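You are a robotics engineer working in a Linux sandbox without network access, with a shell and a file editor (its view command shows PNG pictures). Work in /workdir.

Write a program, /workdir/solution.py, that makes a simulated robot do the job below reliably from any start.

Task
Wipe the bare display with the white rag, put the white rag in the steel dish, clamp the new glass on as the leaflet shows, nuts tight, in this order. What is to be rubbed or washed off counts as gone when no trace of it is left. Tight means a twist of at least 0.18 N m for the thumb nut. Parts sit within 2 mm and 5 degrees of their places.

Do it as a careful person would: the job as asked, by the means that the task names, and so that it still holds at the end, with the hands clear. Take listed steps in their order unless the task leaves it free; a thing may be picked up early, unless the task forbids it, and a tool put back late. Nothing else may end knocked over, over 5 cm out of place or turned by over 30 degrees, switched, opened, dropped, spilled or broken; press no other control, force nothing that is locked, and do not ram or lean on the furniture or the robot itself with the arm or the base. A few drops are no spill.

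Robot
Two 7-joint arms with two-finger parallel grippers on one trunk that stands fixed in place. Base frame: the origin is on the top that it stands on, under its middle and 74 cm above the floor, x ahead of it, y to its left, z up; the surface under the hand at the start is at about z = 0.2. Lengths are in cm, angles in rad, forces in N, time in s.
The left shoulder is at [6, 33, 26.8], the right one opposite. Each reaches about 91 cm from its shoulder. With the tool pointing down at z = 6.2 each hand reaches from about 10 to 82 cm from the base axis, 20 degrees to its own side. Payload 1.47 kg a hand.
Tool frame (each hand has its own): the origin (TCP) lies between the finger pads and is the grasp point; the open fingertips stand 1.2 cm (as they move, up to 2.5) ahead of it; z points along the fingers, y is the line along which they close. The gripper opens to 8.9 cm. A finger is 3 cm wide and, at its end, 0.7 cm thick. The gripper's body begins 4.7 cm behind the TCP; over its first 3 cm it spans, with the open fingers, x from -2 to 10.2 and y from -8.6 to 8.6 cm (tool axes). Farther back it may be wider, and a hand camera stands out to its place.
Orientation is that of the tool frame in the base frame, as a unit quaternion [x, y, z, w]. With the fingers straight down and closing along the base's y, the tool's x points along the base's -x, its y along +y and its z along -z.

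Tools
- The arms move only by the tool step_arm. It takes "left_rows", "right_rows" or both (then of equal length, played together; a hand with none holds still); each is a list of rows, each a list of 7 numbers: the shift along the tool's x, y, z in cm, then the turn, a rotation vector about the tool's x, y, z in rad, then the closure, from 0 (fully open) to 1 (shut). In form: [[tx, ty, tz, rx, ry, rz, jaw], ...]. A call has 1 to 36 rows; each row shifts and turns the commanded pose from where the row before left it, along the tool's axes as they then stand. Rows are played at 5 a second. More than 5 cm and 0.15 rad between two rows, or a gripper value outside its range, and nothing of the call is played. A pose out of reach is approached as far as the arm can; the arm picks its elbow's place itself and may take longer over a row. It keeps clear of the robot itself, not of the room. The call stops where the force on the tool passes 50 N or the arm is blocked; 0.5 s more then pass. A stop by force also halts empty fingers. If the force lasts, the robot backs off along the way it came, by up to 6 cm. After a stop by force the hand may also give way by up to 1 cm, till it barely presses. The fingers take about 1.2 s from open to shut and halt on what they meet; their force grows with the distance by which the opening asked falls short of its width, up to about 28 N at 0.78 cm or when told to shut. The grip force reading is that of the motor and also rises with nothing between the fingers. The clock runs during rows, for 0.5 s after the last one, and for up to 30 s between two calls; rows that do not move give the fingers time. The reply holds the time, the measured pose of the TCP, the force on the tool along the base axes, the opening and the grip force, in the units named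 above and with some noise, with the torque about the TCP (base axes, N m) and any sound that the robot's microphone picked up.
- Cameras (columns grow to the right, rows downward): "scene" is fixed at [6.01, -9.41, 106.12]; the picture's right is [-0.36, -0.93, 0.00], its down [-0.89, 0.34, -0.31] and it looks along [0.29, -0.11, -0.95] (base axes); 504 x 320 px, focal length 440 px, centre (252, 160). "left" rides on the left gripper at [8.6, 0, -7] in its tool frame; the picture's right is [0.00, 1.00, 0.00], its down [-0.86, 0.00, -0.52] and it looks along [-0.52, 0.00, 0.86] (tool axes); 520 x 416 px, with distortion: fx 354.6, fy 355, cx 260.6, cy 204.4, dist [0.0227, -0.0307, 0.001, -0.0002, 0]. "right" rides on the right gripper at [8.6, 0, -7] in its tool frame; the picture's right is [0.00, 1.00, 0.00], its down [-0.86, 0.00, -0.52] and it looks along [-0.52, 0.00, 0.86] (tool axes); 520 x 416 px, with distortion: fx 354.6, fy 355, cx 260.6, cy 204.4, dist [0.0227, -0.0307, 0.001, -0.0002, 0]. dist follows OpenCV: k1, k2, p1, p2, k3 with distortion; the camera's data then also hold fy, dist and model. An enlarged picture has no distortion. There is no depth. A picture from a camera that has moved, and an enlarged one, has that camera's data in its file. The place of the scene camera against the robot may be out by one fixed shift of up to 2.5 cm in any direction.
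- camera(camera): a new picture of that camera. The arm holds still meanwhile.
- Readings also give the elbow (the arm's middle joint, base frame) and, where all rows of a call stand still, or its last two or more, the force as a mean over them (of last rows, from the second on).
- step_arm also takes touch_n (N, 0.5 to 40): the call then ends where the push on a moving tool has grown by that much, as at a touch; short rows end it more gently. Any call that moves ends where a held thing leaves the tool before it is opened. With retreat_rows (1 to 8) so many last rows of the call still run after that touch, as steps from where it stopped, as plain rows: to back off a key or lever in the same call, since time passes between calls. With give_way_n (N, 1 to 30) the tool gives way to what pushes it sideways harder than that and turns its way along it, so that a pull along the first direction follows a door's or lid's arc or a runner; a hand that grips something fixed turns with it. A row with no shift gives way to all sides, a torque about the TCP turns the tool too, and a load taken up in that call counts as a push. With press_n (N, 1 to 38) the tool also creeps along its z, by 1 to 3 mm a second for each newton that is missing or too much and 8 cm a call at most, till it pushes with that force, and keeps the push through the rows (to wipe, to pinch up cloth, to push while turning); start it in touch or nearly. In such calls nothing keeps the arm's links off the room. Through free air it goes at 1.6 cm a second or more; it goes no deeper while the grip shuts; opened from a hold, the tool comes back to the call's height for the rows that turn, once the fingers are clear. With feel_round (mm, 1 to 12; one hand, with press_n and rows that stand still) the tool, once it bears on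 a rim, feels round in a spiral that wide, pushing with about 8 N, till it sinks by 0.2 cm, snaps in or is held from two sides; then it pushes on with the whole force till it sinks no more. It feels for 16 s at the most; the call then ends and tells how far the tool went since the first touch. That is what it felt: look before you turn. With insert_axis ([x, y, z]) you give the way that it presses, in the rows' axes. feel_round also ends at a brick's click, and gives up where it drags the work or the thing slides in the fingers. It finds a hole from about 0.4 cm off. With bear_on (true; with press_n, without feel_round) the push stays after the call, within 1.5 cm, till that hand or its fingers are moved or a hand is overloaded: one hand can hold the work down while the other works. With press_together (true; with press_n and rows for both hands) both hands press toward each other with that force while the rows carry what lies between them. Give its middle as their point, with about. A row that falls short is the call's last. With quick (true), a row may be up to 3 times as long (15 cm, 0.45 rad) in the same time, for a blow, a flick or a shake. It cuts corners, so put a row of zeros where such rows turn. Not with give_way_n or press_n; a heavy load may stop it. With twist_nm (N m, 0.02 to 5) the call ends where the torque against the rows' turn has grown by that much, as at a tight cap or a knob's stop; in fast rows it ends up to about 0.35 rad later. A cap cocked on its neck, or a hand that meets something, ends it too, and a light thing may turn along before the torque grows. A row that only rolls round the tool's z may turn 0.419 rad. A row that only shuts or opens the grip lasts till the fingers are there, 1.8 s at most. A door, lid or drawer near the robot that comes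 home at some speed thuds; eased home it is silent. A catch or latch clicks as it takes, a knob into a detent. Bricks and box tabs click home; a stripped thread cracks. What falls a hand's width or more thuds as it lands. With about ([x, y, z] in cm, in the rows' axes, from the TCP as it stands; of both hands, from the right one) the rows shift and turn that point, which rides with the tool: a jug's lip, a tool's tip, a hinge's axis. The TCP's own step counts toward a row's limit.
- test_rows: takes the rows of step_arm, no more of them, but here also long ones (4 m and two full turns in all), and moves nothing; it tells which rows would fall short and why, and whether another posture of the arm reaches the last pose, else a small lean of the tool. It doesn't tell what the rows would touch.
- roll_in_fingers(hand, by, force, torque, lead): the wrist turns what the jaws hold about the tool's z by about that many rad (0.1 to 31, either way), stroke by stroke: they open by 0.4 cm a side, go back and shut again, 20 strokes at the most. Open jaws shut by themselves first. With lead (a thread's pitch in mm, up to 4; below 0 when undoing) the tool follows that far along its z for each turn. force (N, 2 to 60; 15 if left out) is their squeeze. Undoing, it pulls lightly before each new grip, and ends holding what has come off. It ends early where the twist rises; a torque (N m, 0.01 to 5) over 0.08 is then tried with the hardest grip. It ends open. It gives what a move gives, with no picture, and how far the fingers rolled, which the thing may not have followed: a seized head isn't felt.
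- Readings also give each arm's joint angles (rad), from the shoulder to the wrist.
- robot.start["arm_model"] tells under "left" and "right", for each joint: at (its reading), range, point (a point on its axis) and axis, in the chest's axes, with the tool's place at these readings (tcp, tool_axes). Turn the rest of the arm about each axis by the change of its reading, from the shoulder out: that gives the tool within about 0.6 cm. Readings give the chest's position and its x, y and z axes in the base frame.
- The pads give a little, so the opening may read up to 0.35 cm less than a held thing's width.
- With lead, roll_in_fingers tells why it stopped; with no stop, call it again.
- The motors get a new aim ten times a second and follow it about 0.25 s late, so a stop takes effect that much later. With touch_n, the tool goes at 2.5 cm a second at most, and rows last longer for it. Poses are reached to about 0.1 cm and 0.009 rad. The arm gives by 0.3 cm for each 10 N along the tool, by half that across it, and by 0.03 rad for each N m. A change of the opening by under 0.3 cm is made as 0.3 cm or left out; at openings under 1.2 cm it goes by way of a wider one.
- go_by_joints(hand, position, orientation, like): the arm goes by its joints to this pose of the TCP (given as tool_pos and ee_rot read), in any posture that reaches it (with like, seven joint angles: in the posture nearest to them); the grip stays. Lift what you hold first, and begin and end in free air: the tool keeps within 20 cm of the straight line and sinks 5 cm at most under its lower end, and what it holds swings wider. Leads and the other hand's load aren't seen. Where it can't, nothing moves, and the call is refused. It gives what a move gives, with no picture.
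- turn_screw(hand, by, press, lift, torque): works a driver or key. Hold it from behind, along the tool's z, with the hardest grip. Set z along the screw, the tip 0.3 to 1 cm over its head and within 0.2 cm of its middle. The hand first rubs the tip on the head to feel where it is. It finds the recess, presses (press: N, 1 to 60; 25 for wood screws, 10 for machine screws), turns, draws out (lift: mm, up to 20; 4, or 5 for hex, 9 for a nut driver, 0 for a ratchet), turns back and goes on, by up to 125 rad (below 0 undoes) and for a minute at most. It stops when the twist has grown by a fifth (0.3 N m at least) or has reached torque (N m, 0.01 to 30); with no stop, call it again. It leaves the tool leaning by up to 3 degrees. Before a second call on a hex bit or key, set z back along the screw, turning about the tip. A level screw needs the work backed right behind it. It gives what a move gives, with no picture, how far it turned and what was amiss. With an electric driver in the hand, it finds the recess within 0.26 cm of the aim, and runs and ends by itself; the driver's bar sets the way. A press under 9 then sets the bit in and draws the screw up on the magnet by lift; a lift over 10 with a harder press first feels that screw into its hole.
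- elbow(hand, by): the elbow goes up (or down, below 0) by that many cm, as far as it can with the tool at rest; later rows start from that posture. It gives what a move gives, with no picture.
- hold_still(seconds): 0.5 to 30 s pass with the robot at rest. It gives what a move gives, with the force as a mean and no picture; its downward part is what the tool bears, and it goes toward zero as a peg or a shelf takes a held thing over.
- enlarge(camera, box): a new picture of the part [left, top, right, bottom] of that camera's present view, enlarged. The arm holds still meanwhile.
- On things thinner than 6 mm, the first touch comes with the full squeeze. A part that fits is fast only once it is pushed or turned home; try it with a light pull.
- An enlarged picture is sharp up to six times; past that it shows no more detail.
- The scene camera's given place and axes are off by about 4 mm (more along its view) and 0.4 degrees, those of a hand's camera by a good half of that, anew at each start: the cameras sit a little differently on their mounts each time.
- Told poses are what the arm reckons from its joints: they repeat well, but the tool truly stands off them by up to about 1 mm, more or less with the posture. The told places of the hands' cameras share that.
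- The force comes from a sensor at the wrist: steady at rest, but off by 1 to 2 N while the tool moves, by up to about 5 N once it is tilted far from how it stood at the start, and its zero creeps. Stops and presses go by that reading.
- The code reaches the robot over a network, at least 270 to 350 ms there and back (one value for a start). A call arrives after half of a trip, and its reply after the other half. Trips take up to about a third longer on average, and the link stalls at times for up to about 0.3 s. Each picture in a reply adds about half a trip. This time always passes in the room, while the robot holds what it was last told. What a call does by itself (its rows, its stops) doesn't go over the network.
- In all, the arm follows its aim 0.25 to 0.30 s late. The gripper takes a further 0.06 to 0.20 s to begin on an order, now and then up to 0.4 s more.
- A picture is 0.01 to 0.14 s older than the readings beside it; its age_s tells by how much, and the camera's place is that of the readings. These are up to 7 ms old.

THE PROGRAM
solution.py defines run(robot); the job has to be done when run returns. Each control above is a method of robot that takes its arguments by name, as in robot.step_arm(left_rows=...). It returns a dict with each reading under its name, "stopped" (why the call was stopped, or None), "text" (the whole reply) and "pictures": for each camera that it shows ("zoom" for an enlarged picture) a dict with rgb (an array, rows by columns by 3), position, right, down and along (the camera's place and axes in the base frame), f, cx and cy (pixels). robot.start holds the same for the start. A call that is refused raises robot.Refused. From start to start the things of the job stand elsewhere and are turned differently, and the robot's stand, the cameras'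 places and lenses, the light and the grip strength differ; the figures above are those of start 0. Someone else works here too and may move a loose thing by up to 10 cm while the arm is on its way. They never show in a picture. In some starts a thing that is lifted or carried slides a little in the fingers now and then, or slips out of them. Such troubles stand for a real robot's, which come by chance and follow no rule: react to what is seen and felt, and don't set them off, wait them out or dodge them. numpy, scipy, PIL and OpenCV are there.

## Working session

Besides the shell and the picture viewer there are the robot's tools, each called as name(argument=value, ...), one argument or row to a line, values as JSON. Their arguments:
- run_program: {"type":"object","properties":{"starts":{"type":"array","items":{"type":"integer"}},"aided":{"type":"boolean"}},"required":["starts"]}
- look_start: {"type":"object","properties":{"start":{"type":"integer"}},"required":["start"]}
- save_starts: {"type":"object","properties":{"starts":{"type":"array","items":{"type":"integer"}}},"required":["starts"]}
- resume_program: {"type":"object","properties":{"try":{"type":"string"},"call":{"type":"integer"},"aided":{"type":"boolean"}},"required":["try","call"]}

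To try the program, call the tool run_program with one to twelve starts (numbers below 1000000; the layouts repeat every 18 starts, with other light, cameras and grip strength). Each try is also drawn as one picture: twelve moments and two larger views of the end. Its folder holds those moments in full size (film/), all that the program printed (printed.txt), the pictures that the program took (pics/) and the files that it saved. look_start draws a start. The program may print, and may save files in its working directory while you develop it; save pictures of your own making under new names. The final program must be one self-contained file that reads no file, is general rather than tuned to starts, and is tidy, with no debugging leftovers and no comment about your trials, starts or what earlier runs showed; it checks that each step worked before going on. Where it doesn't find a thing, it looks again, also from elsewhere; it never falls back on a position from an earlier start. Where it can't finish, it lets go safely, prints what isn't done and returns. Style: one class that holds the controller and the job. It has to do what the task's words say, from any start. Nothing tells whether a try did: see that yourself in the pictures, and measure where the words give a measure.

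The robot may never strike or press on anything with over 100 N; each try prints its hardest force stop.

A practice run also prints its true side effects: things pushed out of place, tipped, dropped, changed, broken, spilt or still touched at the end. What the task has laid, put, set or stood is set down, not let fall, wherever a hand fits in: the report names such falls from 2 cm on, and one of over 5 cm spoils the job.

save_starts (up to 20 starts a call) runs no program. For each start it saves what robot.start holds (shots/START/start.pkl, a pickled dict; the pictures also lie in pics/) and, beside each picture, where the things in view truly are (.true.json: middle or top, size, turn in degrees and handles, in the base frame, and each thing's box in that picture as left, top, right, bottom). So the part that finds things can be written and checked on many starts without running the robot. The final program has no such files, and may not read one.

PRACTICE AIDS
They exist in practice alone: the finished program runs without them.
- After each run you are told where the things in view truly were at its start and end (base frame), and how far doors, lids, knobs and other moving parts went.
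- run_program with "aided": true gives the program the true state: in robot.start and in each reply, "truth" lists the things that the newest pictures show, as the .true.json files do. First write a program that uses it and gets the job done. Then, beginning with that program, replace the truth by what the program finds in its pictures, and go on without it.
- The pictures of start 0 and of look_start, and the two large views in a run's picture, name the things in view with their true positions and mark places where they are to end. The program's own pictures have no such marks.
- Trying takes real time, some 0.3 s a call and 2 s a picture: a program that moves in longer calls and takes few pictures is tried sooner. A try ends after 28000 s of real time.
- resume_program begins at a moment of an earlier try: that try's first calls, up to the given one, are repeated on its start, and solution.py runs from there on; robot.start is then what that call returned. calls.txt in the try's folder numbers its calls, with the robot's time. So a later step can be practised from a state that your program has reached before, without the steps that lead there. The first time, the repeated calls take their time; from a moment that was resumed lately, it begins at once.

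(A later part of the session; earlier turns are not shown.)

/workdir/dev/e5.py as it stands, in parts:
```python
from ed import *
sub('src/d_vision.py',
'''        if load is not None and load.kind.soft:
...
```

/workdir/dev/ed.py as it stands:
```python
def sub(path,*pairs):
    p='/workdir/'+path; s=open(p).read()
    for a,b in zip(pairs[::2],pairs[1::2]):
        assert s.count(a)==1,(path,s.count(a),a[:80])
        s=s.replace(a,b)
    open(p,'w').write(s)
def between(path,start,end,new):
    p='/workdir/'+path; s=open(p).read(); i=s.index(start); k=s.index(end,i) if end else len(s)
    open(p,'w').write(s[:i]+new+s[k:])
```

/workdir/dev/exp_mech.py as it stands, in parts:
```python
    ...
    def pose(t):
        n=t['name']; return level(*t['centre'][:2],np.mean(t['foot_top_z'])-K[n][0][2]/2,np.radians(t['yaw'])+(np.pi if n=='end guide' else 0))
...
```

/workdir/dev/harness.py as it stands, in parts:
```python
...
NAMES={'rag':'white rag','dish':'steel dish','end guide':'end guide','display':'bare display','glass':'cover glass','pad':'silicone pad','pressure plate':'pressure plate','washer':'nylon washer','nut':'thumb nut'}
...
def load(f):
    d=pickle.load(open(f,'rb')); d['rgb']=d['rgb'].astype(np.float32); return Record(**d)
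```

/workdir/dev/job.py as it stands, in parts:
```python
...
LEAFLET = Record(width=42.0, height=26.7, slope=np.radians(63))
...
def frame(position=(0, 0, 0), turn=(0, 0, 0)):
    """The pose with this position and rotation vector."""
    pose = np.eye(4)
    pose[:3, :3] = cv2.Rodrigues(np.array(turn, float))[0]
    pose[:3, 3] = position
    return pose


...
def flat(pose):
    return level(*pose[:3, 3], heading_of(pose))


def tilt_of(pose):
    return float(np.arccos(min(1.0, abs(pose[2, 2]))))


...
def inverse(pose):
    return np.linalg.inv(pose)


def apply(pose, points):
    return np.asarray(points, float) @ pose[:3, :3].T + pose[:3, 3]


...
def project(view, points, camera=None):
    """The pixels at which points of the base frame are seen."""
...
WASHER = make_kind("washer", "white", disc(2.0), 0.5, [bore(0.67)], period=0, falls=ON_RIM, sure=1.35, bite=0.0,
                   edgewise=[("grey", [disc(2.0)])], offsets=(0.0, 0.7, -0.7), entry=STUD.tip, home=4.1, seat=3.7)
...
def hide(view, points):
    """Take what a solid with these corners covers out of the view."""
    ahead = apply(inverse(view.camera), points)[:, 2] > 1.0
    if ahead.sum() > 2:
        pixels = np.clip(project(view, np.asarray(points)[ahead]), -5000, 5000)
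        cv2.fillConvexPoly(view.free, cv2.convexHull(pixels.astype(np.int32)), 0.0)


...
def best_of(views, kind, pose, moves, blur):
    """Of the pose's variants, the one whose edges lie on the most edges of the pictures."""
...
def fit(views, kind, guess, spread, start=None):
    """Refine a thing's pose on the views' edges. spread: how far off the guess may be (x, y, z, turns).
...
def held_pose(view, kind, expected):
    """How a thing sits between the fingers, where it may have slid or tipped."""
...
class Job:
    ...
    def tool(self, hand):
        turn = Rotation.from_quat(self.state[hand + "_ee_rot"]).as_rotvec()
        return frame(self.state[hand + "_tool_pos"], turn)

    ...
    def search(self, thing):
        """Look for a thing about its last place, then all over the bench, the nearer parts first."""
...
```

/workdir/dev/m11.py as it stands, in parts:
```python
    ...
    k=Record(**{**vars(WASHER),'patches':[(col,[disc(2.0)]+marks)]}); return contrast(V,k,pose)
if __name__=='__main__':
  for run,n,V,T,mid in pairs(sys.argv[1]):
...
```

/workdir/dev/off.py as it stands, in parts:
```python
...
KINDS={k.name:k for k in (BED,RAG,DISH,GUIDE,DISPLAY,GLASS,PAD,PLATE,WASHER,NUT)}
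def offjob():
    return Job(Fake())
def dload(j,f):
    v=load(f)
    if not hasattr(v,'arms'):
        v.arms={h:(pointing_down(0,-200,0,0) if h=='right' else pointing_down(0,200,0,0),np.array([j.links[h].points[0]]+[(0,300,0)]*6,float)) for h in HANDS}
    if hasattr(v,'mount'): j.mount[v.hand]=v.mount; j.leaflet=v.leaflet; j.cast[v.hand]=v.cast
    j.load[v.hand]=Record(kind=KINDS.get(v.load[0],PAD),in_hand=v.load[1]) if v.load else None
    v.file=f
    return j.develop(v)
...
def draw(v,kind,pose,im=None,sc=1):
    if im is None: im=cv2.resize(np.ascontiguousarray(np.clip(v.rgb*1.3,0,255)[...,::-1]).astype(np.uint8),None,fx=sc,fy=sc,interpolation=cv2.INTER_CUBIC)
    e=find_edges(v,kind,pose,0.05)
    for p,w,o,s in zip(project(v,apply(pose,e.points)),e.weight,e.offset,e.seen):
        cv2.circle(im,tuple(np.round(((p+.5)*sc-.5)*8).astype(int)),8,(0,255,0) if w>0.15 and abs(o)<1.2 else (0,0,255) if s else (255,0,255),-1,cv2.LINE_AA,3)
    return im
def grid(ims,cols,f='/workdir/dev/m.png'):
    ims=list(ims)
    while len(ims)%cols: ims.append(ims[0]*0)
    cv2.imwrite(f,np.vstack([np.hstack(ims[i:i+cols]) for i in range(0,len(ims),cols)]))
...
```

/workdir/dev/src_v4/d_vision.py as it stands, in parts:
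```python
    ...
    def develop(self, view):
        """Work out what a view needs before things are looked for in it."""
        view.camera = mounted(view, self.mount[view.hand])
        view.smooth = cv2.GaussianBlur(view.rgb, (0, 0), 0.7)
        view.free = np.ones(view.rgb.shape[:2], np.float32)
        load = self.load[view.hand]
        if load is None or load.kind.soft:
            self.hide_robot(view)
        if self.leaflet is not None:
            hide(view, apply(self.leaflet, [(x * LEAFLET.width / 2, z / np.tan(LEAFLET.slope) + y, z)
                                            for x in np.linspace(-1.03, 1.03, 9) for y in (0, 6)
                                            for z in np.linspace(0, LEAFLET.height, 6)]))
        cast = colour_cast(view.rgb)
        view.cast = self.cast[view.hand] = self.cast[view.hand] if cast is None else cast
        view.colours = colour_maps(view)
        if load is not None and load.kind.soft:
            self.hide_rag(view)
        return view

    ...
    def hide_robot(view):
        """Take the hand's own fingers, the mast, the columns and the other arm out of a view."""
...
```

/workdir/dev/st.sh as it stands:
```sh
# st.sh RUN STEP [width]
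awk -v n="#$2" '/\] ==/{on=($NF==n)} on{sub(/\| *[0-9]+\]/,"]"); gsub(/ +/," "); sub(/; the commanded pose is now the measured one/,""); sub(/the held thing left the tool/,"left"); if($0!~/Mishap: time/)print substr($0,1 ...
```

```bash
cd /workdir; sh dev/st.sh 039_start474 10 170 | grep -e hold -e grip; sh dev/st.sh 039_start474 11 170 | grep -e hold; sh dev/st.sh 039_start476 11 170 | grep -e hold -e grip;  sh dev/st.sh 039_start466 11 150 | grep -v -e ' grip' -e 'lower to' -e ' hold'; cd dev; python3 - <<'E'
from off import *
j=offjob(); ims=[]
for f in sorted(glob.glob('/workdir/runs/039_start474/v*_washer_check_hold*'))[:9]+sorted(glob.glob('/workdir/runs/039_start476/v*_washer_check_hold*'))[:9]:
    v=dload(j,f); e=v.tool@v.load[1]; s=held_pose(v,WASHER,e)
    im=draw(v,WASHER,s.pose,sc=2); p=project(v,e[:3,3])*2
    im=cv2.getRectSubPix(im,(250,250),tuple(map(float,p))); cv2.putText(im,'%s %s %.2f'%(f.split('/')[-2][-3:],f.split('/')[-1][:4],s.support),(3,14),0,0.5,(255,255,255),1); ims.append(im)
grid(ims,6)
E
```

```text
[ 132.5] grip 1.41 0.1 (47.11 -44.32 2.74 90.0° t0.0) [0.5, 0.1, 1.8]
[ 133.9] grip 3.4 0.1 (47.11 -44.32 2.73 90.1° t0.0) [0.2, -0.2, -0.1]
[ 180.5] grip 1.96 17.1 (45.32 -34.97 2.73 -150.1° t0.0) [0.1, -0.6, 2.9]
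[ 224.4] grip 1.85 16.1 (45.31 -34.58 2.71 164.8° t0.0) [-0.3, -0.5, 2.9]
[ 226.1] hold 25 (0.00 0.00 -0.00 0.0° t0.0) 0.00/0.00 at (45.28 -34.56 7.25 164.9° t0.0) TRUE [45.2, -34.6] [7.3, 7.8] y-81.0 t0
[ 251.8] grip 1.85 16.0 (46.02 -33.90 2.74 179.8° t0.1) [-0.1, -0.5, 3.0]
[ 253.5] hold 27 (-0.00 0.00 0.00 0.0° t0.0) 0.00/0.00 at (45.99 -33.86 7.28 179.8° t0.0) TRUE [45.9, -33.9] [7.3, 7.8] y-68.0 t0
[ 278.8] grip 1.85 16.9 (46.03 -33.88 2.71 179.8° t0.0) [-0.4, -0.7, 2.6]
[ 280.5] hold 29 (-0.00 0.00 0.00 0.0° t0.0) 0.00/0.00 at (45.97 -33.89 7.30 179.8° t0.0) TRUE [45.9, -33.9] [7.3, 7.8] y-68.0 t0
[ 305.4] grip 1.85 18.4 (45.98 -33.96 2.74 179.8° t0.1) [-0.3, -0.5, 2.6]
[ 307.0] hold 31 (-0.00 0.00 0.00 0.0° t0.0) 0.00/0.00 at (45.97 -33.88 7.34 179.8° t0.0) TRUE [45.9, -33.9] [7.3, 7.8] y-68.0 t0
[ 332.6] grip 1.85 16.4 (46.03 -33.90 2.73 179.7° t0.0) [0.1, -0.6, 2.5]
[ 334.3] hold 33 (0.00 -0.00 0.00 -0.0° t0.0) 0.00/0.00 at (46.06 -33.92 7.34 179.7° t0.0) TRUE [45.9, -34.0] [7.3, 7.8] y-68.0 t0
[ 359.5] grip 1.85 18.3 (45.99 -33.91 2.72 179.8° t0.0) [-0.3, -0.8, 2.4]
[ 361.3] hold 35 (0.00 0.00 -0.00 -0.0° t0.0) 0.00/0.00 at (45.93 -33.86 7.24 179.8° t0.1) TRUE [45.8, -33.9] [7.2, 7.7] y-68.0 t0
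[ 428.2] hold 40 (-0.04 0.10 -0.04 -0.0° t0.8) 0.88/1.00 at (33.20 -43.47 7.28 -30.2° t0.8) TRUE [33.2, -43.6] [7.3, 7.8] y82.0 t0
[ 434.1] hold 41 (0.13 -0.16 0.00 -0.0° t0.4) 0.85/1.00 at (23.18 -15.16 6.24 90.0° t0.5) TRUE [23.1, -15.3] [6.2, 6.7] y-158.0 t0
[ 217.1] grip 2.0 12.0 (32.88 -52.30 2.74 60.0° t0.2) [0.2, -0.2, 3.1]
[ 257.6] grip 1.89 10.4 (28.47 -33.24 2.73 -89.9° t0.3) [-0.4, -0.6, 4.0]
[ 259.3] hold 30 (-0.07 0.16 -0.02 -0.0° t0.8) 0.88/1.00 at (28.58 -32.49 7.30 -89.9° t0.6) TRUE [28.5, -32.5] [7.3, 7.8] y-156.0 t179
[ 267.2] hold 31 (1.08 -0.02 -0.08 0.0° t0.4) 0.52/1.00 at (28.12 -9.43 6.10 90.3° t0.6) TRUE [28.3, -10.5] [6.2, 6.7] y24.0 t179
[ 269.4] hold 32 (0.74 -0.07 -0.05 0.0° t2.6) 0.44/1.00 at (28.20 -9.72 6.13 89.7° t2.6) TRUE [28.3, -11.5] [6.3, 6.8] y23.0 t179
[ 300.6] grip 1.84 10.4 (39.22 -17.94 2.73 179.9° t0.1) [0.2, -0.6, 0.2]
[ 302.3] hold 35 (0.05 0.07 0.00 -0.0° t0.4) 0.94/1.00 at (39.14 -17.99 7.37 179.9° t0.4) TRUE [39.0, -17.9] [7.3, 7.8] y113.0 t180
[ 307.8] hold 36 (0.02 -0.16 -0.01 0.0° t0.5) 0.88/1.00 at (28.28 -10.45 6.16 90.3° t0.4) TRUE [28.2, -10.3] [6.2, 6.7] y23.0 t180
[ 190.6] == place_on_jig washer #11
[ 194.9] confirm 23 washer True (31.99 6.05 0.22 0.0° t0.1) 1.00+0.88/1.00 TRUE [32.0, 6.1] [0.2, 0.7] y7.0 t0
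[ 194.9] take ('right', 'folded') (31.53 6.28 2.72 150.0° t0.0) open 3.4 merit 3.84 off 0.0 FEEL 
[ 209.0] DROP 0.6 (29.33 -6.81 9.84 149.7° t0.3)
[ 213.6] LOST in step_arm None [[27.98, 48.03, 22.03], [27.61, -17.35, 9.73]] [6.0, 1.4]
Mishap: the washer slipped out of the fingers.
[ 239.9] examine 27 washer False (27.61 -17.36 0.20 149.9° t0.0) TRUE [28.5, -12.0] [1.4, 4.0] y-22.0 t90
[ 286.6] examine 33 washer False (27.61 -17.36 0.20 149.9° t0.0) -0.20+0.73/1.00 -0.24+0.74/0.96 TRUE [28.5, -12.0] [1.4, 4.0] y-22.0 t90
[ 317.7] examine 37 washer False (27.61 -17.36 0.20 149.9° t0.0) TRUE [28.5, -12.0] [1.4, 4.0] y-22.0 t90
[ 381.9] examine 43 washer False (27.61 -17.36 0.20 149.9° t0.0) 0.27+0.83/1.00 0.23+0.75/1.00 0.24+0.73/1.00 TRUE [28.5, -12.0] [1.4, 4.0] y-22.0 t90
[ 407.3] examine 46 washer True (27.00 -9.33 2.30 179.8° t89.9) 0.68+0.78/1.00 0.50+0.76/1.00 TRUE [28.5, -12.0] [1.4, 4.0] y-22.0 t90
[ 407.3] PULL (('right', 'folded'), '(27.00 -9.08 5.73 179.8° t0.0)', array([1.5, 0. ]))
[ 455.3] examine 50 washer False (28.50 -9.33 2.30 179.8° t89.9) TRUE [28.5, -12.0] [1.4, 4.0] y-22.0 t90
[ 497.9] examine 55 washer False (28.50 -9.33 2.30 179.8° t89.9) TRUE [28.5, -12.0] [1.4, 4.0] y-22.0 t90
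[ 525.7] examine 59 washer False (28.50 -9.33 2.30 179.8° t89.9) TRUE [28.5, -12.0] [1.4, 4.0] y-22.0 t90
[ 559.4] examine 64 washer True (28.37 -12.26 2.81 157.3° t89.4) 0.75+0.92/1.00 0.75+0.92/1.00 0.75+0.92/1.00 TRUE [28.5, -12.0] [1.4, 4.0] y-22.0 t90
[ 559.4] RIGHT ('right', 'upright') goal (38.00 -19.76 1.45 90.0° t78.5) [-1.61 1.2 1.05 2.59 -0. 0.6 -2.11]
[ 581.7] take ('right', 'upright') (28.60 -11.68 4.57 68.3° t8.6) open 3.4 merit 3.15 off 0.1 
[ 621.7] examine 66 washer True (38.04 -20.37 0.26 89.7° t0.0) 0.91+0.79/1.00 0.87+0.81/1.00 0.86+0.80/1.00 TRUE [38.0, -20.3] [0.2, 0.7] y-23.0 t180
[ 632.9] verify 67 True (38.01 -20.35 0.26 89.7° t0.1) 0.83/1.00
[ 632.9] take ('right', 'folded') (38.04 -20.37 2.72 -0.3° t0.0) open 3.4 merit 3.83 off -0.0 FEEL 
[ 647.5] LOST in go_by_joints stopped (right hand): left [[28.0, 48.01, 22.02], [28.88, -6.26, 9.8]] [6.0, 1.35]
Mishap: the washer slipped out of the fingers.
[ 682.0] examine 72 washer True (31.65 -1.22 0.37 83.2° t0.0) 0.87+0.79/1.00 0.82+0.83/1.00 0.82+0.77/1.00 TRUE [31.6, -1.2] [0.2, 0.7] y-168.0 t0
[ 694.0] verify 73 True (31.62 -1.22 0.32 83.2° t0.1) 0.90/1.00
[ 694.0] take ('left', 'upright') (31.65 -1.22 2.72 -96.8° t0.0) open 3.4 merit 3.15 off 0.0 FEEL 
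[ 722.1] sits 76 False (-0.00 -0.04 -0.01 -0.0° t0.1) 0.40/1.00 TRUE [28.0, -5.4] [1.4, 1.9] y32.0 t0
```

View /workdir/dev/m.png

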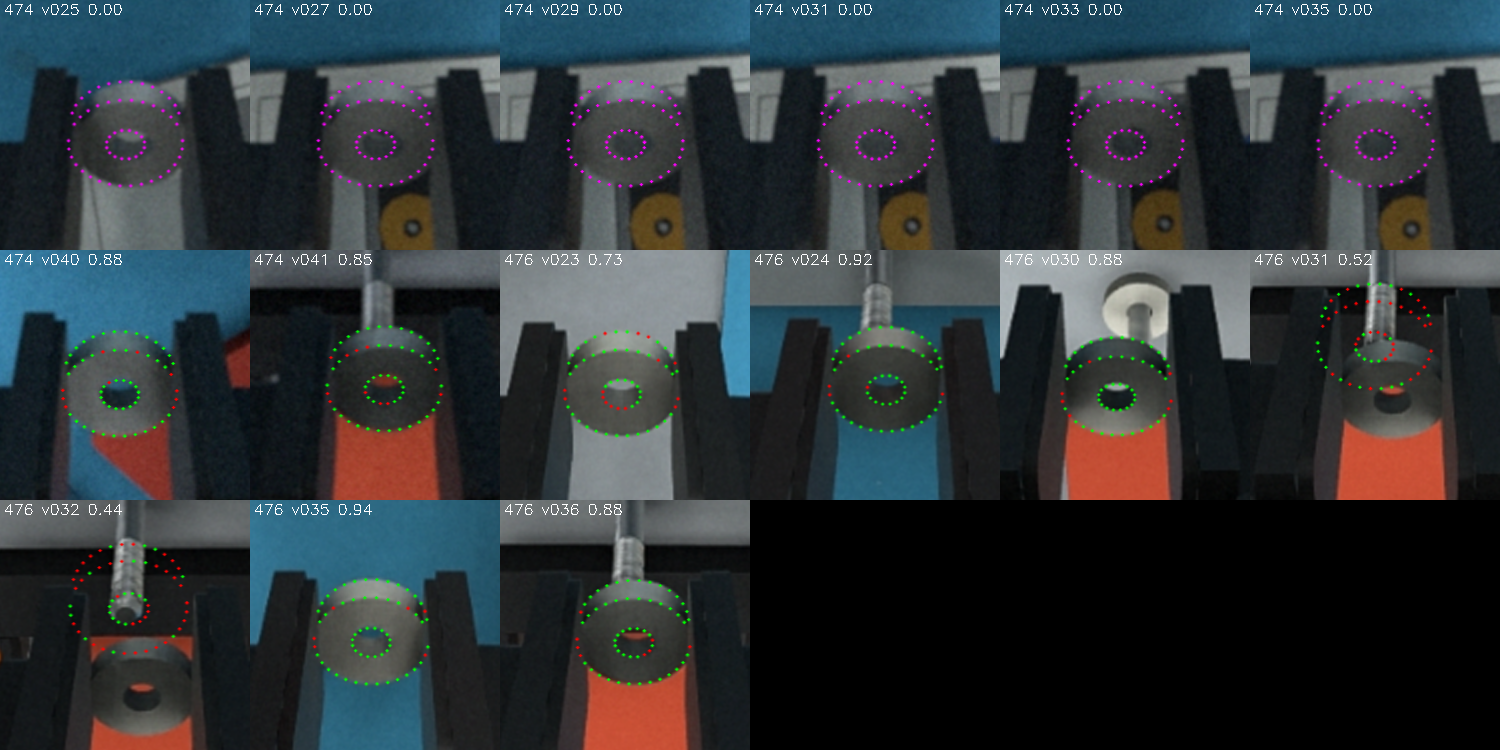

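```bash
cd /workdir; python3 - <<'E'
import glob,re,collections,numpy as np
D=collections.defaultdict(list)
for f in sorted(glob.glob('runs/0[23]*/log.txt')):
    if f[5:8]<'027': continue
    cur=''
    for l in open(f):
        m=re.search(r'== place_on_jig (\S+)',l)
        if m: cur=m[1]
        m=re.search(r'hold (\d+) \((\S+) (\S+) (\S+) \S+ t(\S+)\) (\S+)/(\S+)',l)
        if m: D[cur].append((*map(float,m.groups()[1:]),f[5:17],m[1]))
for k,v in D.items():
    a=np.array([x[:6] for x in v]); print(k,len(a),'|y| pct',np.percentile(abs(a[:,1]),[50,90,99,100]).round(2),'sup',np.percentile(a[:,4],[0,1,5,50]).round(2),'seen',np.percentile(a[:,5],[0,1,5,50]).round(2))
    print('   ',[(x[6][:3]+x[6][-3:],x[7],x[0],x[4],x[5]) for x in v if x[4]<0.6][:12])
E
```

```text
guide 105 |y| pct [0.08 0.16 0.2  0.22] sup [0.66 0.77 0.85 0.91] seen [0.32 0.38 0.73 1.  ]
    []
display 113 |y| pct [0.07 0.13 0.2  0.21] sup [0.83 0.84 0.88 0.95] seen [0.59 0.6  0.79 1.  ]
    []
glass 112 |y| pct [0.06 0.11 0.14 0.14] sup [0.82 0.84 0.89 0.93] seen [0.64 0.67 0.91 1.  ]
    []
pad 108 |y| pct [0.06 0.12 0.21 0.22] sup [0.48 0.87 0.96 1.  ] seen [0.63 0.65 0.84 1.  ]
    [('038476', '54', -0.07, 0.48, 1.0)]
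plate 111 |y| pct [0.05 0.12 0.16 0.16] sup [0.61 0.65 0.82 0.96] seen [0.44 0.45 0.54 0.57]
    []
washer 247 |y| pct [0.07 0.14 0.19 0.21] sup [0.   0.   0.53 0.9 ] seen [0. 0. 1. 1.]
    [('027402', '47', 0.13, 0.5, 1.0), ('027402', '51', 1.08, 0.5, 1.0), ('027402', '52', 0.69, 0.56, 1.0), ('027402', '53', 0.58, 0.44, 1.0), ('027402', '57', 0.09, 0.52, 1.0), ('028421', '86', -0.09, 0.46, 1.0), ('039472', '29', -0.08, 0.54, 1.0), ('039474', '25', 0.0, 0.0, 0.0), ('039474', '27', -0.0, 0.0, 0.0), ('039474', '29', -0.0, 0.0, 0.0), ('039474', '31', -0.0, 0.0, 0.0), ('039474', '33', 0.0, 0.0, 0.0)]
nut 276 |y| pct [0.04 0.11 0.16 0.2 ] sup [0.   0.38 0.54 0.94] seen [0.   0.23 0.8  1.  ]
    [('028420', '77', 0.05, 0.38, 1.0), ('028420', '79', 0.16, 0.38, 1.0), ('028420', '81', 0.14, 0.44, 1.0), ('028420', '83', 0.15, 0.44, 1.0), ('028420', '85', 0.17, 0.48, 1.0), ('028420', '86', 0.01, 0.58, 1.0), ('028421', '95', -0.29, 0.58, 1.0), ('028422', '117', 0.11, 0.56, 1.0), ('028424', '114', -0.3, 0.58, 1.0), ('028426', '87', 0.0, 0.0, 0.0), ('028427', '64', -0.3, 0.54, 1.0), ('028428', '79', 0.11, 0.46, 1.0)]
 1 |y| pct [0.04 0.04 0.04 0.04] sup [0.93 0.93 0.93 0.93] seen [1. 1. 1. 1.]
    []
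```

```bash
cd /workdir/dev; python3 - <<'E'
from ed import *
sub('src/d_vision.py','''        if load is None or load.kind.soft:
            self.hide_robot(view)
        if self.leaflet is not None:
            hide(view, apply(self.leaflet, [(x * LEAFLET.width / 2, z / np.tan(LEAFLET.slope) + y, z)
                                            for x in np.linspace(-1.03, 1.03, 9) for y in (0, 6)
                                            for z in np.linspace(0, LEAFLET.height, 6)]))
''','''        if load is None or load.kind.soft:      # a rigid load is itself what is looked at, and nothing hides it
            self.hide_robot(view)
            if self.leaflet is not None:
                hide(view, apply(self.leaflet, [(x * LEAFLET.width / 2, z / np.tan(LEAFLET.slope) + y, z)
                                                for x in np.linspace(-1.03, 1.03, 9) for y in (0, 6)
                                                for z in np.linspace(0, LEAFLET.height, 6)]))
''')
E
sh build.sh dev; cat > m12.py <<'E'
from off import *
import re,time
j=offjob(); ims=[]
def cases(lim):
  for f in sorted(glob.glob('/workdir/runs/0[23]*/log.txt')):
    if f[14:17]<'027': continue
    cur=''
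    for l in open(f):
        m=re.search(r'== place_on_jig (\S+)',l)
        if m: cur=m[1]
        m=re.search(r'hold (\d+) \((\S+) (\S+) (\S+) \S+ t(\S+)\) (\S+)/(\S+)',l)
        if m and float(m[6])<lim: yield glob.glob(f[:-7]+'v%03d_*'%int(m[1]))[0],float(m[6])
if __name__=='__main__':
  for f,old in cases(0.66):
    v=dload(j,f); k=KINDS[v.load[0]]; k=k.squeezed or k; e=v.tool@v.load[1]; s=held_pose(v,k,e)
    im=draw(v,k,s.pose,sc=2); p=project(v,e[:3,3])*2
    if k.size[0]>4: im=cv2.resize(im,(190,190),interpolation=cv2.INTER_AREA)
    else: im=cv2.getRectSubPix(im,(190,190),tuple(map(float,p)))
    cv2.putText(im,'%s %s %.2f %.2f'%(f.split('/')[-2][-3:],f.split('/')[-1][:4],old,s.support),(3,14),0,0.5,(255,255,255),1); ims.append(im)
  print(len(ims)); grid(ims,10)
E
python3 m12.py
```

```text
44
```

View /workdir/dev/m.png

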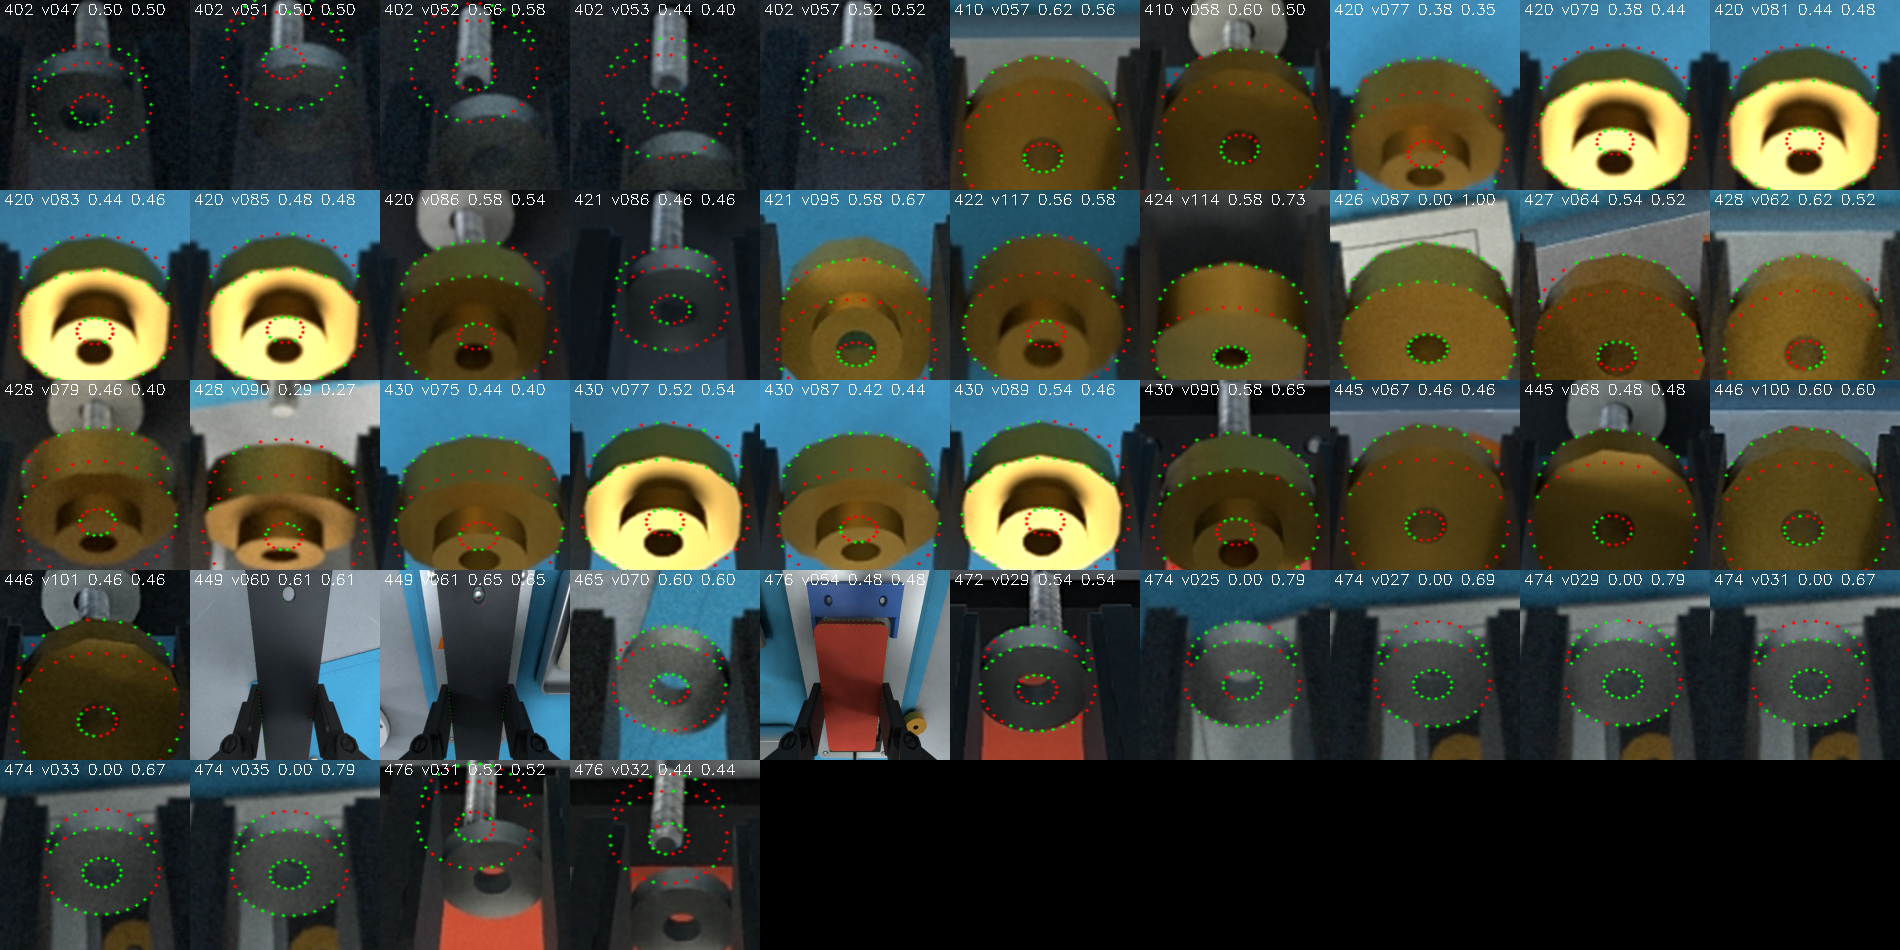

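```bash
cd /workdir/dev; cat > m13.py <<'E'
from off import *
j=offjob(); ims=[]
for a in sys.argv[1:]:
    r,n=a.split(':'); f=glob.glob('/workdir/runs/%s_start%s/v%03d_*'%(*r.split('_'),int(n)))[0]
    v=dload(j,f); k=KINDS[v.load[0]]; e=v.tool@v.load[1]; s=held_pose(v,k,e)
    im=cv2.resize(np.ascontiguousarray(np.clip((v.rgb/255)**0.55*330,0,255)[...,::-1]).astype(np.uint8),None,fx=3,fy=3,interpolation=cv2.INTER_CUBIC)
    im=draw(v,k,s.pose,im,sc=3); p=project(v,(e@k.middle)[:3,3])*3
    im=cv2.getRectSubPix(im,(380,380),tuple(map(float,p)))
    cv2.putText(im,'%s %.2f %s'%(a,s.support,(inverse(e)@s.pose)[:3,3].round(2)),(3,14),0,0.5,(255,255,255),1); ims.append(im)
grid(ims,4)
E
python3 m13.py 036_445:67 036_445:68 036_446:100 036_446:101 027_402:46 027_402:47 027_402:51 027_402:57 028_421:86 039_476:31 039_472:29 027_410:58
```

```text
(no output)
```

View /workdir/dev/m.png

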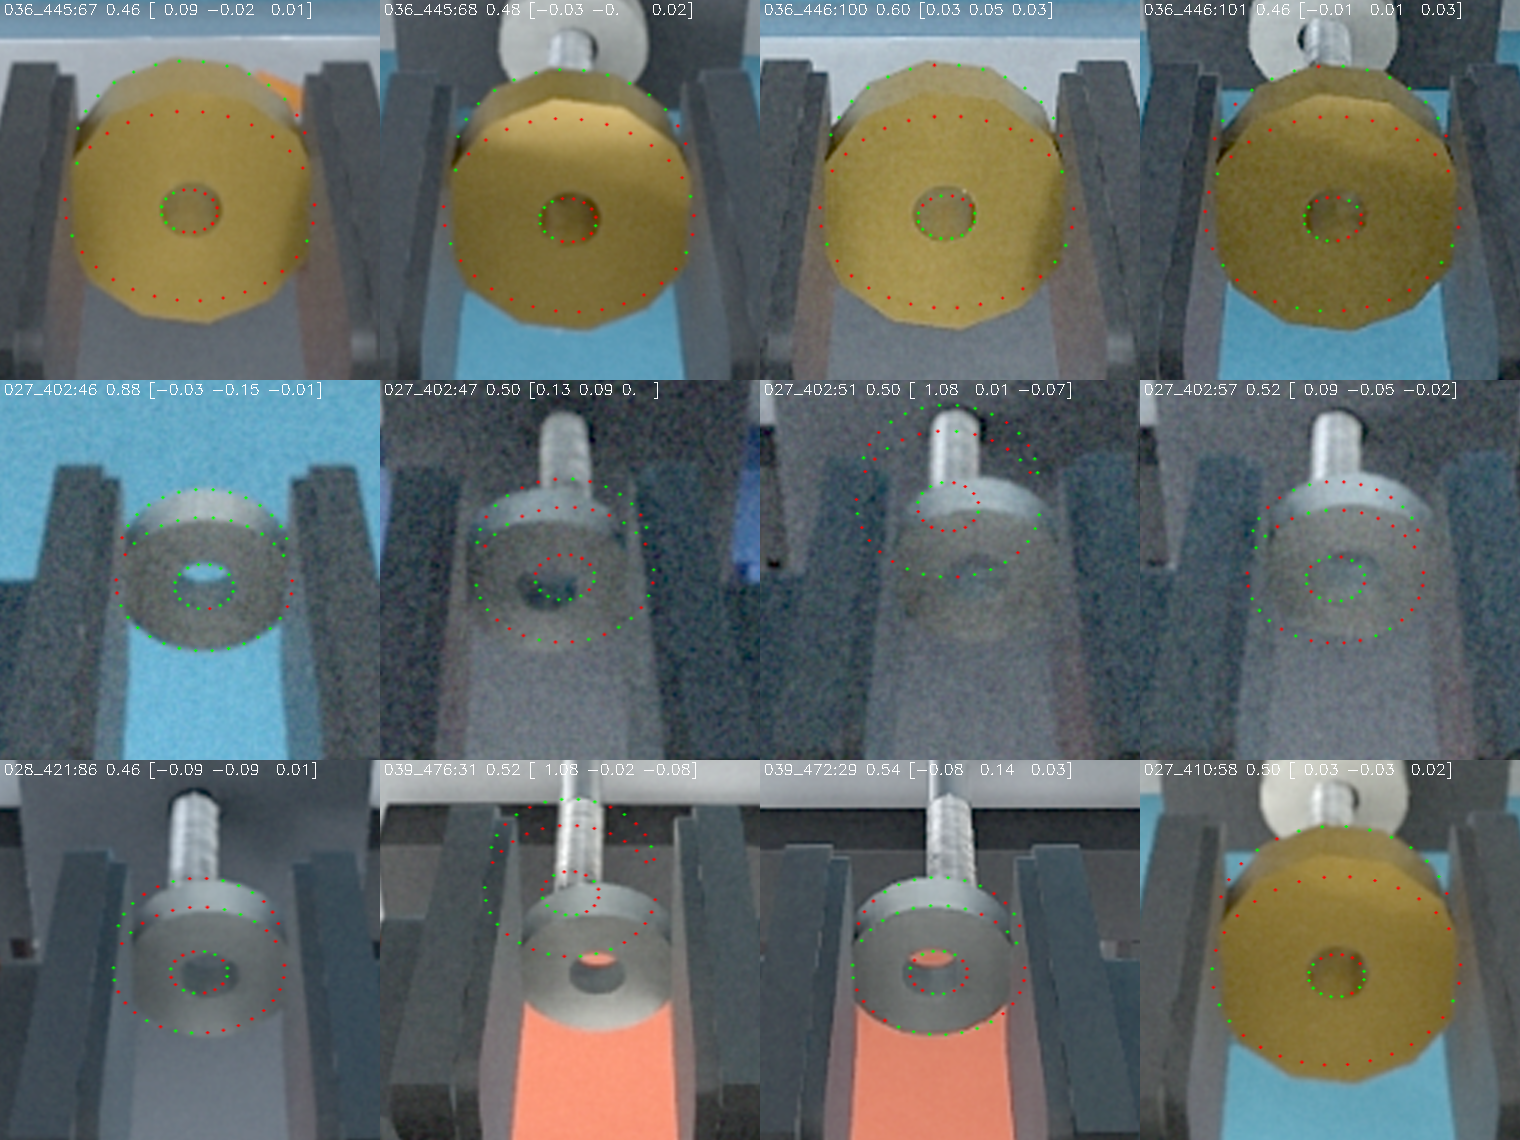

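```bash
cd /workdir; grep -B4 -A6 "hold 67 " runs/036_start445/log.txt | cut -c15-200; grep -B4 -A6 "hold 100 " runs/036_start446/log.txt | cut -c15-200; grep -B3 -A6 "hold 57 " runs/027_start410/log.txt | cut -c15-200
```

```text
 == place_on_jig nut #12
   confirm 66 nut True (15.07 -17.30 -0.03 0.0° t0.1) 0.98+0.77/1.00  TRUE [14.7, -17.3] [-0.2, 2.0] y-105.0 t14
   take ('right', 'folded') (15.07 -17.72 2.78 -180.0° t0.0) open 4.2 merit 4.05 off 0.0  
   grip 2.56 16.6 (15.08 -17.34 2.79 180.0° t0.1) [0.1, 0.5, 0.1]
   hold 67 (0.09 -0.02 0.01 -0.0° t2.8) 0.46/1.00 at (14.93 -17.31 7.07 180.0° t2.9) TRUE [14.7, -17.3] [6.8, 9.1] y-112.0 t15
   hold 68 (-0.03 -0.00 0.02 -0.0° t1.5) 0.48/1.00 at (23.14 -29.78 6.21 90.2° t1.8) TRUE [23.0, -29.5] [6.0, 8.1] y158.0 t13
   lower to 7.04 touch 7.63 part 4.90
   sits 69 True (-0.07 0.05 0.09 0.0° t0.2) 1.00/1.00 TRUE [23.0, -29.6] [4.8, 6.2] y155.0 t0
 == place_on_jig nut #13
   confirm 70 nut True (34.73 22.33 0.22 0.0° t0.0) 0.97+0.94/1.00  TRUE [34.7, 22.3] [0.2, 1.6] y-3.0 t0
   take ('left', 'upright') (34.61 22.17 2.98 -45.0° t0.0) open 4.2 merit 3.89 off 0.0  
 == place_on_jig nut #12
   confirm 99 nut True (14.86 -15.64 -0.04 0.0° t0.1) 0.98+0.71/1.00  TRUE [14.8, -15.5] [-0.3, 2.1] y-29.0 t16
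   take ('right', 'folded') (14.64 -15.76 2.78 -180.0° t0.0) open 4.2 merit 4.04 off 0.0  
   grip 2.56 18.8 (14.82 -15.66 2.78 180.0° t0.2) [0.1, 0.0, 0.1]
   hold 100 (0.03 0.05 0.03 -0.0° t1.7) 0.60/1.00 at (14.81 -15.69 7.11 180.0° t1.5) TRUE [14.8, -15.6] [6.7, 9.1] y-23.0 t16
   hold 101 (-0.01 0.01 0.03 0.0° t2.3) 0.46/1.00 at (22.91 -24.71 6.27 89.8° t2.3) TRUE [23.0, -24.6] [5.9, 8.2] y-114.0 t16
   lower to 6.98 touch 8.52 part 5.80
    STOPPED step_arm stopped in row 3 (right hand): it sank and bears again, or is held from two sides; the commanded pose is now the measured one
    FELT {'the right tool went since the first touch': [-0.03, 0.15, -0.83]}
   sits 102 True (0.00 -0.03 0.05 -0.0° t0.2) 1.00/1.00 TRUE [23.0, -24.6] [4.8, 6.2] y-112.0 t0
 == place_on_jig nut #13
   spot 56 nut 1.0 True  (14.71 -15.62 0.22 -0.0° t0.0) 0.98+0.48/1.00 0.07+0.23/1.00  TRUE [14.8, -15.5] [-0.3, 2.1] y-29.0 t16
   take ('right', 'folded') (15.01 -15.67 2.78 180.0° t0.0) open 4.1 merit 4.04 off 0.0  
   grip 2.61 17.0 (14.71 -15.64 2.84 180.0° t0.3) [0.4, 0.5, 0.1]
   hold 57 (-0.17 0.03 -0.01 -0.0° t2.2) 0.62/1.00 at (14.87 -15.59 7.02 180.0° t2.3) TRUE [14.8, -15.6] [6.7, 9.0] y-23.0 t16
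   hold 58 (-0.04 -0.03 -0.03 0.0° t2.7) 0.60/1.00 at (23.11 -24.70 6.15 90.2° t2.8) TRUE [23.1, -24.5] [5.8, 8.2] y-113.0 t15
   lower to 7.15 touch 8.42 part 5.59
    STOPPED step_arm stopped in row 3 (right hand): it sank and bears again, or is held from two sides; the commanded pose is now the measured one
    FELT {'the right tool went since the first touch': [0.0, -0.36, -0.4]}
   sits 59 True (-0.04 -0.02 0.10 0.0° t0.1) 0.98/1.00 TRUE [23.0, -24.6] [4.8, 6.2] y-113.0 t0
 == place_on_jig nut #13
```

```bash
cd /workdir/dev; cat > m14.py <<'E'
from m12 import *
import job
def held2(view, kind, expected, var):
    about = frame((*apply(inverse(expected), view.tool[:3, 3])[:2], kind.size[2] / 2))
    spread = (0.5, 0.15, 0.15, 0.02 if kind.period else 0.1, 0.1, 0.02)
    pitches = np.arange(-8, 9) * min(0.05, 0.3 / kind.size[0])
    rolls = (0,) if kind.period else (-0.24, -0.12, 0, 0.12, 0.24)
    aside=[frame((0,y,0)) for y in np.arange(-0.4,0.41,0.05)]
    unmoved = fit([view], kind, expected, spread)
    start=best_of([view], kind, expected, aside, 0.05)
    side = fit([view], kind, start, spread)
    out=[unmoved,side]
    for e in (expected,start):
      moves = [frame((x, 0, z)) @ about @ frame(turn=(roll, pitch, 0)) @ inverse(about)
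             for x in np.arange(-1, 1.01, 0.1) for z in (-0.4, -0.2, 0, 0.2) for pitch in pitches for roll in rolls]
      out.append(fit([view], kind, e, spread, best_of([view], kind, e, moves, 0.05)))
    moves = [frame((x, y, z)) @ about @ frame(turn=(roll, pitch, 0)) @ inverse(about) for y in (-0.3,-0.15,0,0.15,0.3)
             for x in np.arange(-1, 1.01, 0.1) for z in (-0.4, -0.2, 0, 0.2,0.4) for pitch in pitches[::2] for roll in rolls[::2]]
    b=best_of([view], kind, expected, moves, 0.06)
    out.append(fit([view], kind, expected, spread, b))
    out.append(fit([view], kind, b, spread))
    return out
if __name__=='__main__':
  for a in '036_445:67 036_445:68 036_446:100 036_446:101 027_410:58 027_402:46 027_402:47 027_402:51 027_402:57 028_421:86 039_476:31 039_472:29 038_476:54 038_465:70'.split():
    r,n=a.split(':'); f=glob.glob('/workdir/runs/%s_start%s/v%03d_*'%(*r.split('_'),int(n)))[0]
    v=dload(j,f); k=KINDS[v.load[0]]; k=k.squeezed or k; e=v.tool@v.load[1]; t0=time.time()
    print(a,' | '.join('%.2f %s t%.0f'%(s.support,(inverse(e)@s.pose)[:3,3].round(1),np.degrees(tilt_of(s.pose))) for s in held2(v,k,e,0)),'%.1f'%(time.time()-t0))
E
python3 m14.py
```

```text
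036_445:67 0.46 [ 0.1 -0.   0. ] t3 | 0.46 [ 0.1 -0.   0. ] t3 | 0.46 [ 0.1 -0.  -0. ] t3 | 0.46 [ 0.1 -0.  -0. ] t3 | 0.46 [ 0.1 -0.  -0. ] t3 | 0.92 [-0.1  0.   0.2] t17 0.9
036_445:68 0.48 [-0. -0.  0.] t2 | 0.48 [-0. -0.  0.] t2 | 0.48 [-0. -0.  0.] t2 | 0.48 [-0. -0.  0.] t2 | 0.48 [-0. -0.  0.] t2 | 0.88 [-0.2  0.   0.2] t13 0.8
036_446:100 0.50 [0. 0. 0.] t1 | 0.56 [0.  0.1 0. ] t2 | 0.60 [0.  0.1 0. ] t2 | 0.58 [0.  0.1 0. ] t2 | 0.52 [0. 0. 0.] t3 | 0.88 [-0.1  0.1  0.2] t16 0.8
036_446:101 0.46 [-0.  0.  0.] t2 | 0.58 [0. 0. 0.] t1 | 0.46 [-0.  0.  0.] t2 | 0.58 [0. 0. 0.] t1 | 0.48 [-0.  0.  0.] t2 | 0.88 [-0.2 -0.   0.2] t16 0.8
027_410:58 0.50 [ 0. -0.  0.] t3 | 0.50 [ 0.  -0.1  0. ] t2 | 0.50 [ 0. -0.  0.] t3 | 0.50 [ 0.  -0.1  0. ] t2 | 0.48 [ 0. -0.  0.] t3 | 0.85 [-0.1 -0.   0.2] t14 0.8
027_402:46 0.88 [-0.  -0.2 -0. ] t1 | 0.83 [-0.  -0.2 -0. ] t1 | 0.85 [-0.  -0.2 -0. ] t1 | 0.83 [-0.  -0.2 -0. ] t1 | 0.83 [-0.  -0.2 -0. ] t1 | 0.92 [-0.4 -0.2 -0.4] t5 0.9
027_402:47 0.44 [-0.   0.1  0. ] t1 | 0.75 [-0.   0.3  0. ] t1 | 0.50 [0.1 0.1 0. ] t1 | 0.75 [-0.   0.3  0. ] t1 | 0.77 [-0.   0.2  0. ] t2 | 0.77 [0.3 0.3 0.4] t2 0.8
027_402:51 0.44 [-0. -0. -0.] t1 | 0.73 [ 0.2 -0.3  0. ] t2 | 0.50 [ 1.1  0.  -0.1] t2 | 0.48 [ 1.1 -0.4 -0.1] t2 | 0.60 [ 0.1 -0.2 -0. ] t2 | 0.67 [ 0.5 -0.3  0.4] t2 0.8
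027_402:57 0.52 [ 0.1 -0.1 -0. ] t1 | 0.52 [ 0.1 -0.1 -0. ] t1 | 0.50 [ 0.2 -0.1 -0. ] t1 | 0.50 [ 0.2 -0.1 -0. ] t1 | 0.65 [ 0.2 -0.2 -0. ] t3 | 0.67 [ 0.5 -0.4  0.4] t13 0.8
028_421:86 0.46 [-0.1 -0.1  0. ] t1 | 0.46 [-0.1 -0.1  0. ] t1 | 0.46 [-0.1 -0.1  0. ] t2 | 0.46 [-0.1 -0.1  0. ] t2 | 0.81 [-0.1 -0.2  0. ] t1 | 0.79 [ 0.2 -0.2  0.3] t3 0.8
039_476:31 0.38 [-0.1 -0.  -0. ] t1 | 0.88 [-0.1 -0.3  0. ] t0 | 0.52 [ 1.1 -0.  -0.1] t1 | 0.88 [-0.1 -0.3  0. ] t0 | 0.88 [-0.1 -0.3  0. ] t1 | 0.96 [-0.5 -0.3 -0.3] t3 0.8
039_472:29 0.54 [-0.1  0.1  0. ] t1 | 0.88 [-0.1  0.2 -0. ] t1 | 0.46 [ 0.9  0.  -0.1] t2 | 0.88 [-0.1  0.2 -0. ] t1 | 0.88 [-0.1  0.2 -0. ] t1 | 0.83 [0.  0.2 0.1] t1 0.8
038_476:54 0.37 [ 0.1 -0.1  0. ] t1 | 0.91 [ 0.1 -0.3 -0. ] t0 | 0.48 [-0.1 -0.2 -0. ] t1 | 0.94 [-0.1 -0.3  0. ] t1 | 0.94 [-0.1 -0.3  0. ] t1 | 0.94 [-0.1 -0.3  0. ] t1 0.3
038_465:70 0.60 [-0.1 -0.1  0. ] t1 | 0.60 [-0.1 -0.1  0. ] t1 | 0.56 [-0.1 -0.1  0. ] t1 | 0.56 [-0.1 -0.1  0. ] t1 | 0.94 [-0.1 -0.1  0. ] t5 | 0.96 [-0.  -0.2  0.2] t12 0.8
```

```bash
cd /workdir/dev; cp job.py job_old.py; python3 - <<'E'
from ed import *
between('src/b_sight.py','def held_pose','def calibrate','''def held_pose(view, kind, expected):
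    """How a thing sits between the fingers, which have some play and in which it may have slid or tipped.

    The further an account strays from what is expected, the better the picture has to bear it out.
    """
    about = frame((*apply(inverse(expected), view.tool[:3, 3])[:2], kind.size[2] / 2))
    rolls = (0,) if kind.period else (-0.24, 0, 0.24)
    pitches = np.arange(-8, 9) * min(0.05, 0.3 / kind.size[0])
    tips = np.array([about @ frame(turn=(roll, pitch, 0)) @ inverse(about) for pitch in pitches for roll in rolls])
    shifts = itertools.product(np.arange(-1, 1.01, 0.1), np.arange(-0.3, 0.31, 0.15), (-0.4, -0.2, 0, 0.2))
    moved = best_of([view], kind, expected, np.concatenate([frame(shift) @ tips for shift in shifts]), 0.06)
    spread = (0.5, 0.25, 0.15, 0.02 if kind.period else 0.1, 0.1, 0.02)
    accounts = [(fit([view], kind, guess, spread, start), doubt)
                for guess, start, doubt in ((expected, None, 0.0), (expected, moved, 0.03), (moved, None, 0.2))]
    return max(accounts, key=lambda account: account[0].support - account[1])[0]


''')
E
sh build.sh dev; sed -n '/^def held_pose/,/^def calibrate/p' job.py | tail -5; cat > m15.py <<'E'
from m12 import *
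import job_old
R=[]
for i,(f,old) in enumerate(cases(2)):
    if i%2!=int(sys.argv[1]): continue
    v=dload(j,f); k=KINDS[v.load[0]]; k=k.squeezed or k; e=v.tool@v.load[1]
    T=[t for t in v.now if t['name']==NAMES[k.name]]
    if not T: continue
    t=min(T,key=lambda t:np.linalg.norm(t['centre']-e[:3,3]))
    a,b=job_old.held_pose(v,k,e),held_pose(v,k,e)
    def err(s): return (inverse(flat(e))[:3,:3]@((s.pose@frame((0,0,k.size[2]/2)))[:3,3]-t['centre']))
    R.append((f[14:17]+'_'+f[23:26]+':'+f[28:31],k.name,t['tilt'],a.support,b.support,err(a),err(b),np.degrees(tilt_of(a.pose)),np.degrees(tilt_of(b.pose))))
pickle.dump(R,open('h%s.pk'%sys.argv[1],'wb'))
E
export OMP_NUM_THREADS=1 OPENBLAS_NUM_THREADS=1; time (python3 m15.py 0 & python3 m15.py 1; wait)
```

```text
                for guess, start, doubt in ((expected, None, 0.0), (expected, moved, 0.03), (moved, None, 0.2))]
    return max(accounts, key=lambda account: account[0].support - account[1])[0]


def calibrate(views, bed):
real	2m55.177s
user	5m18.485s
sys	0m24.890s
```

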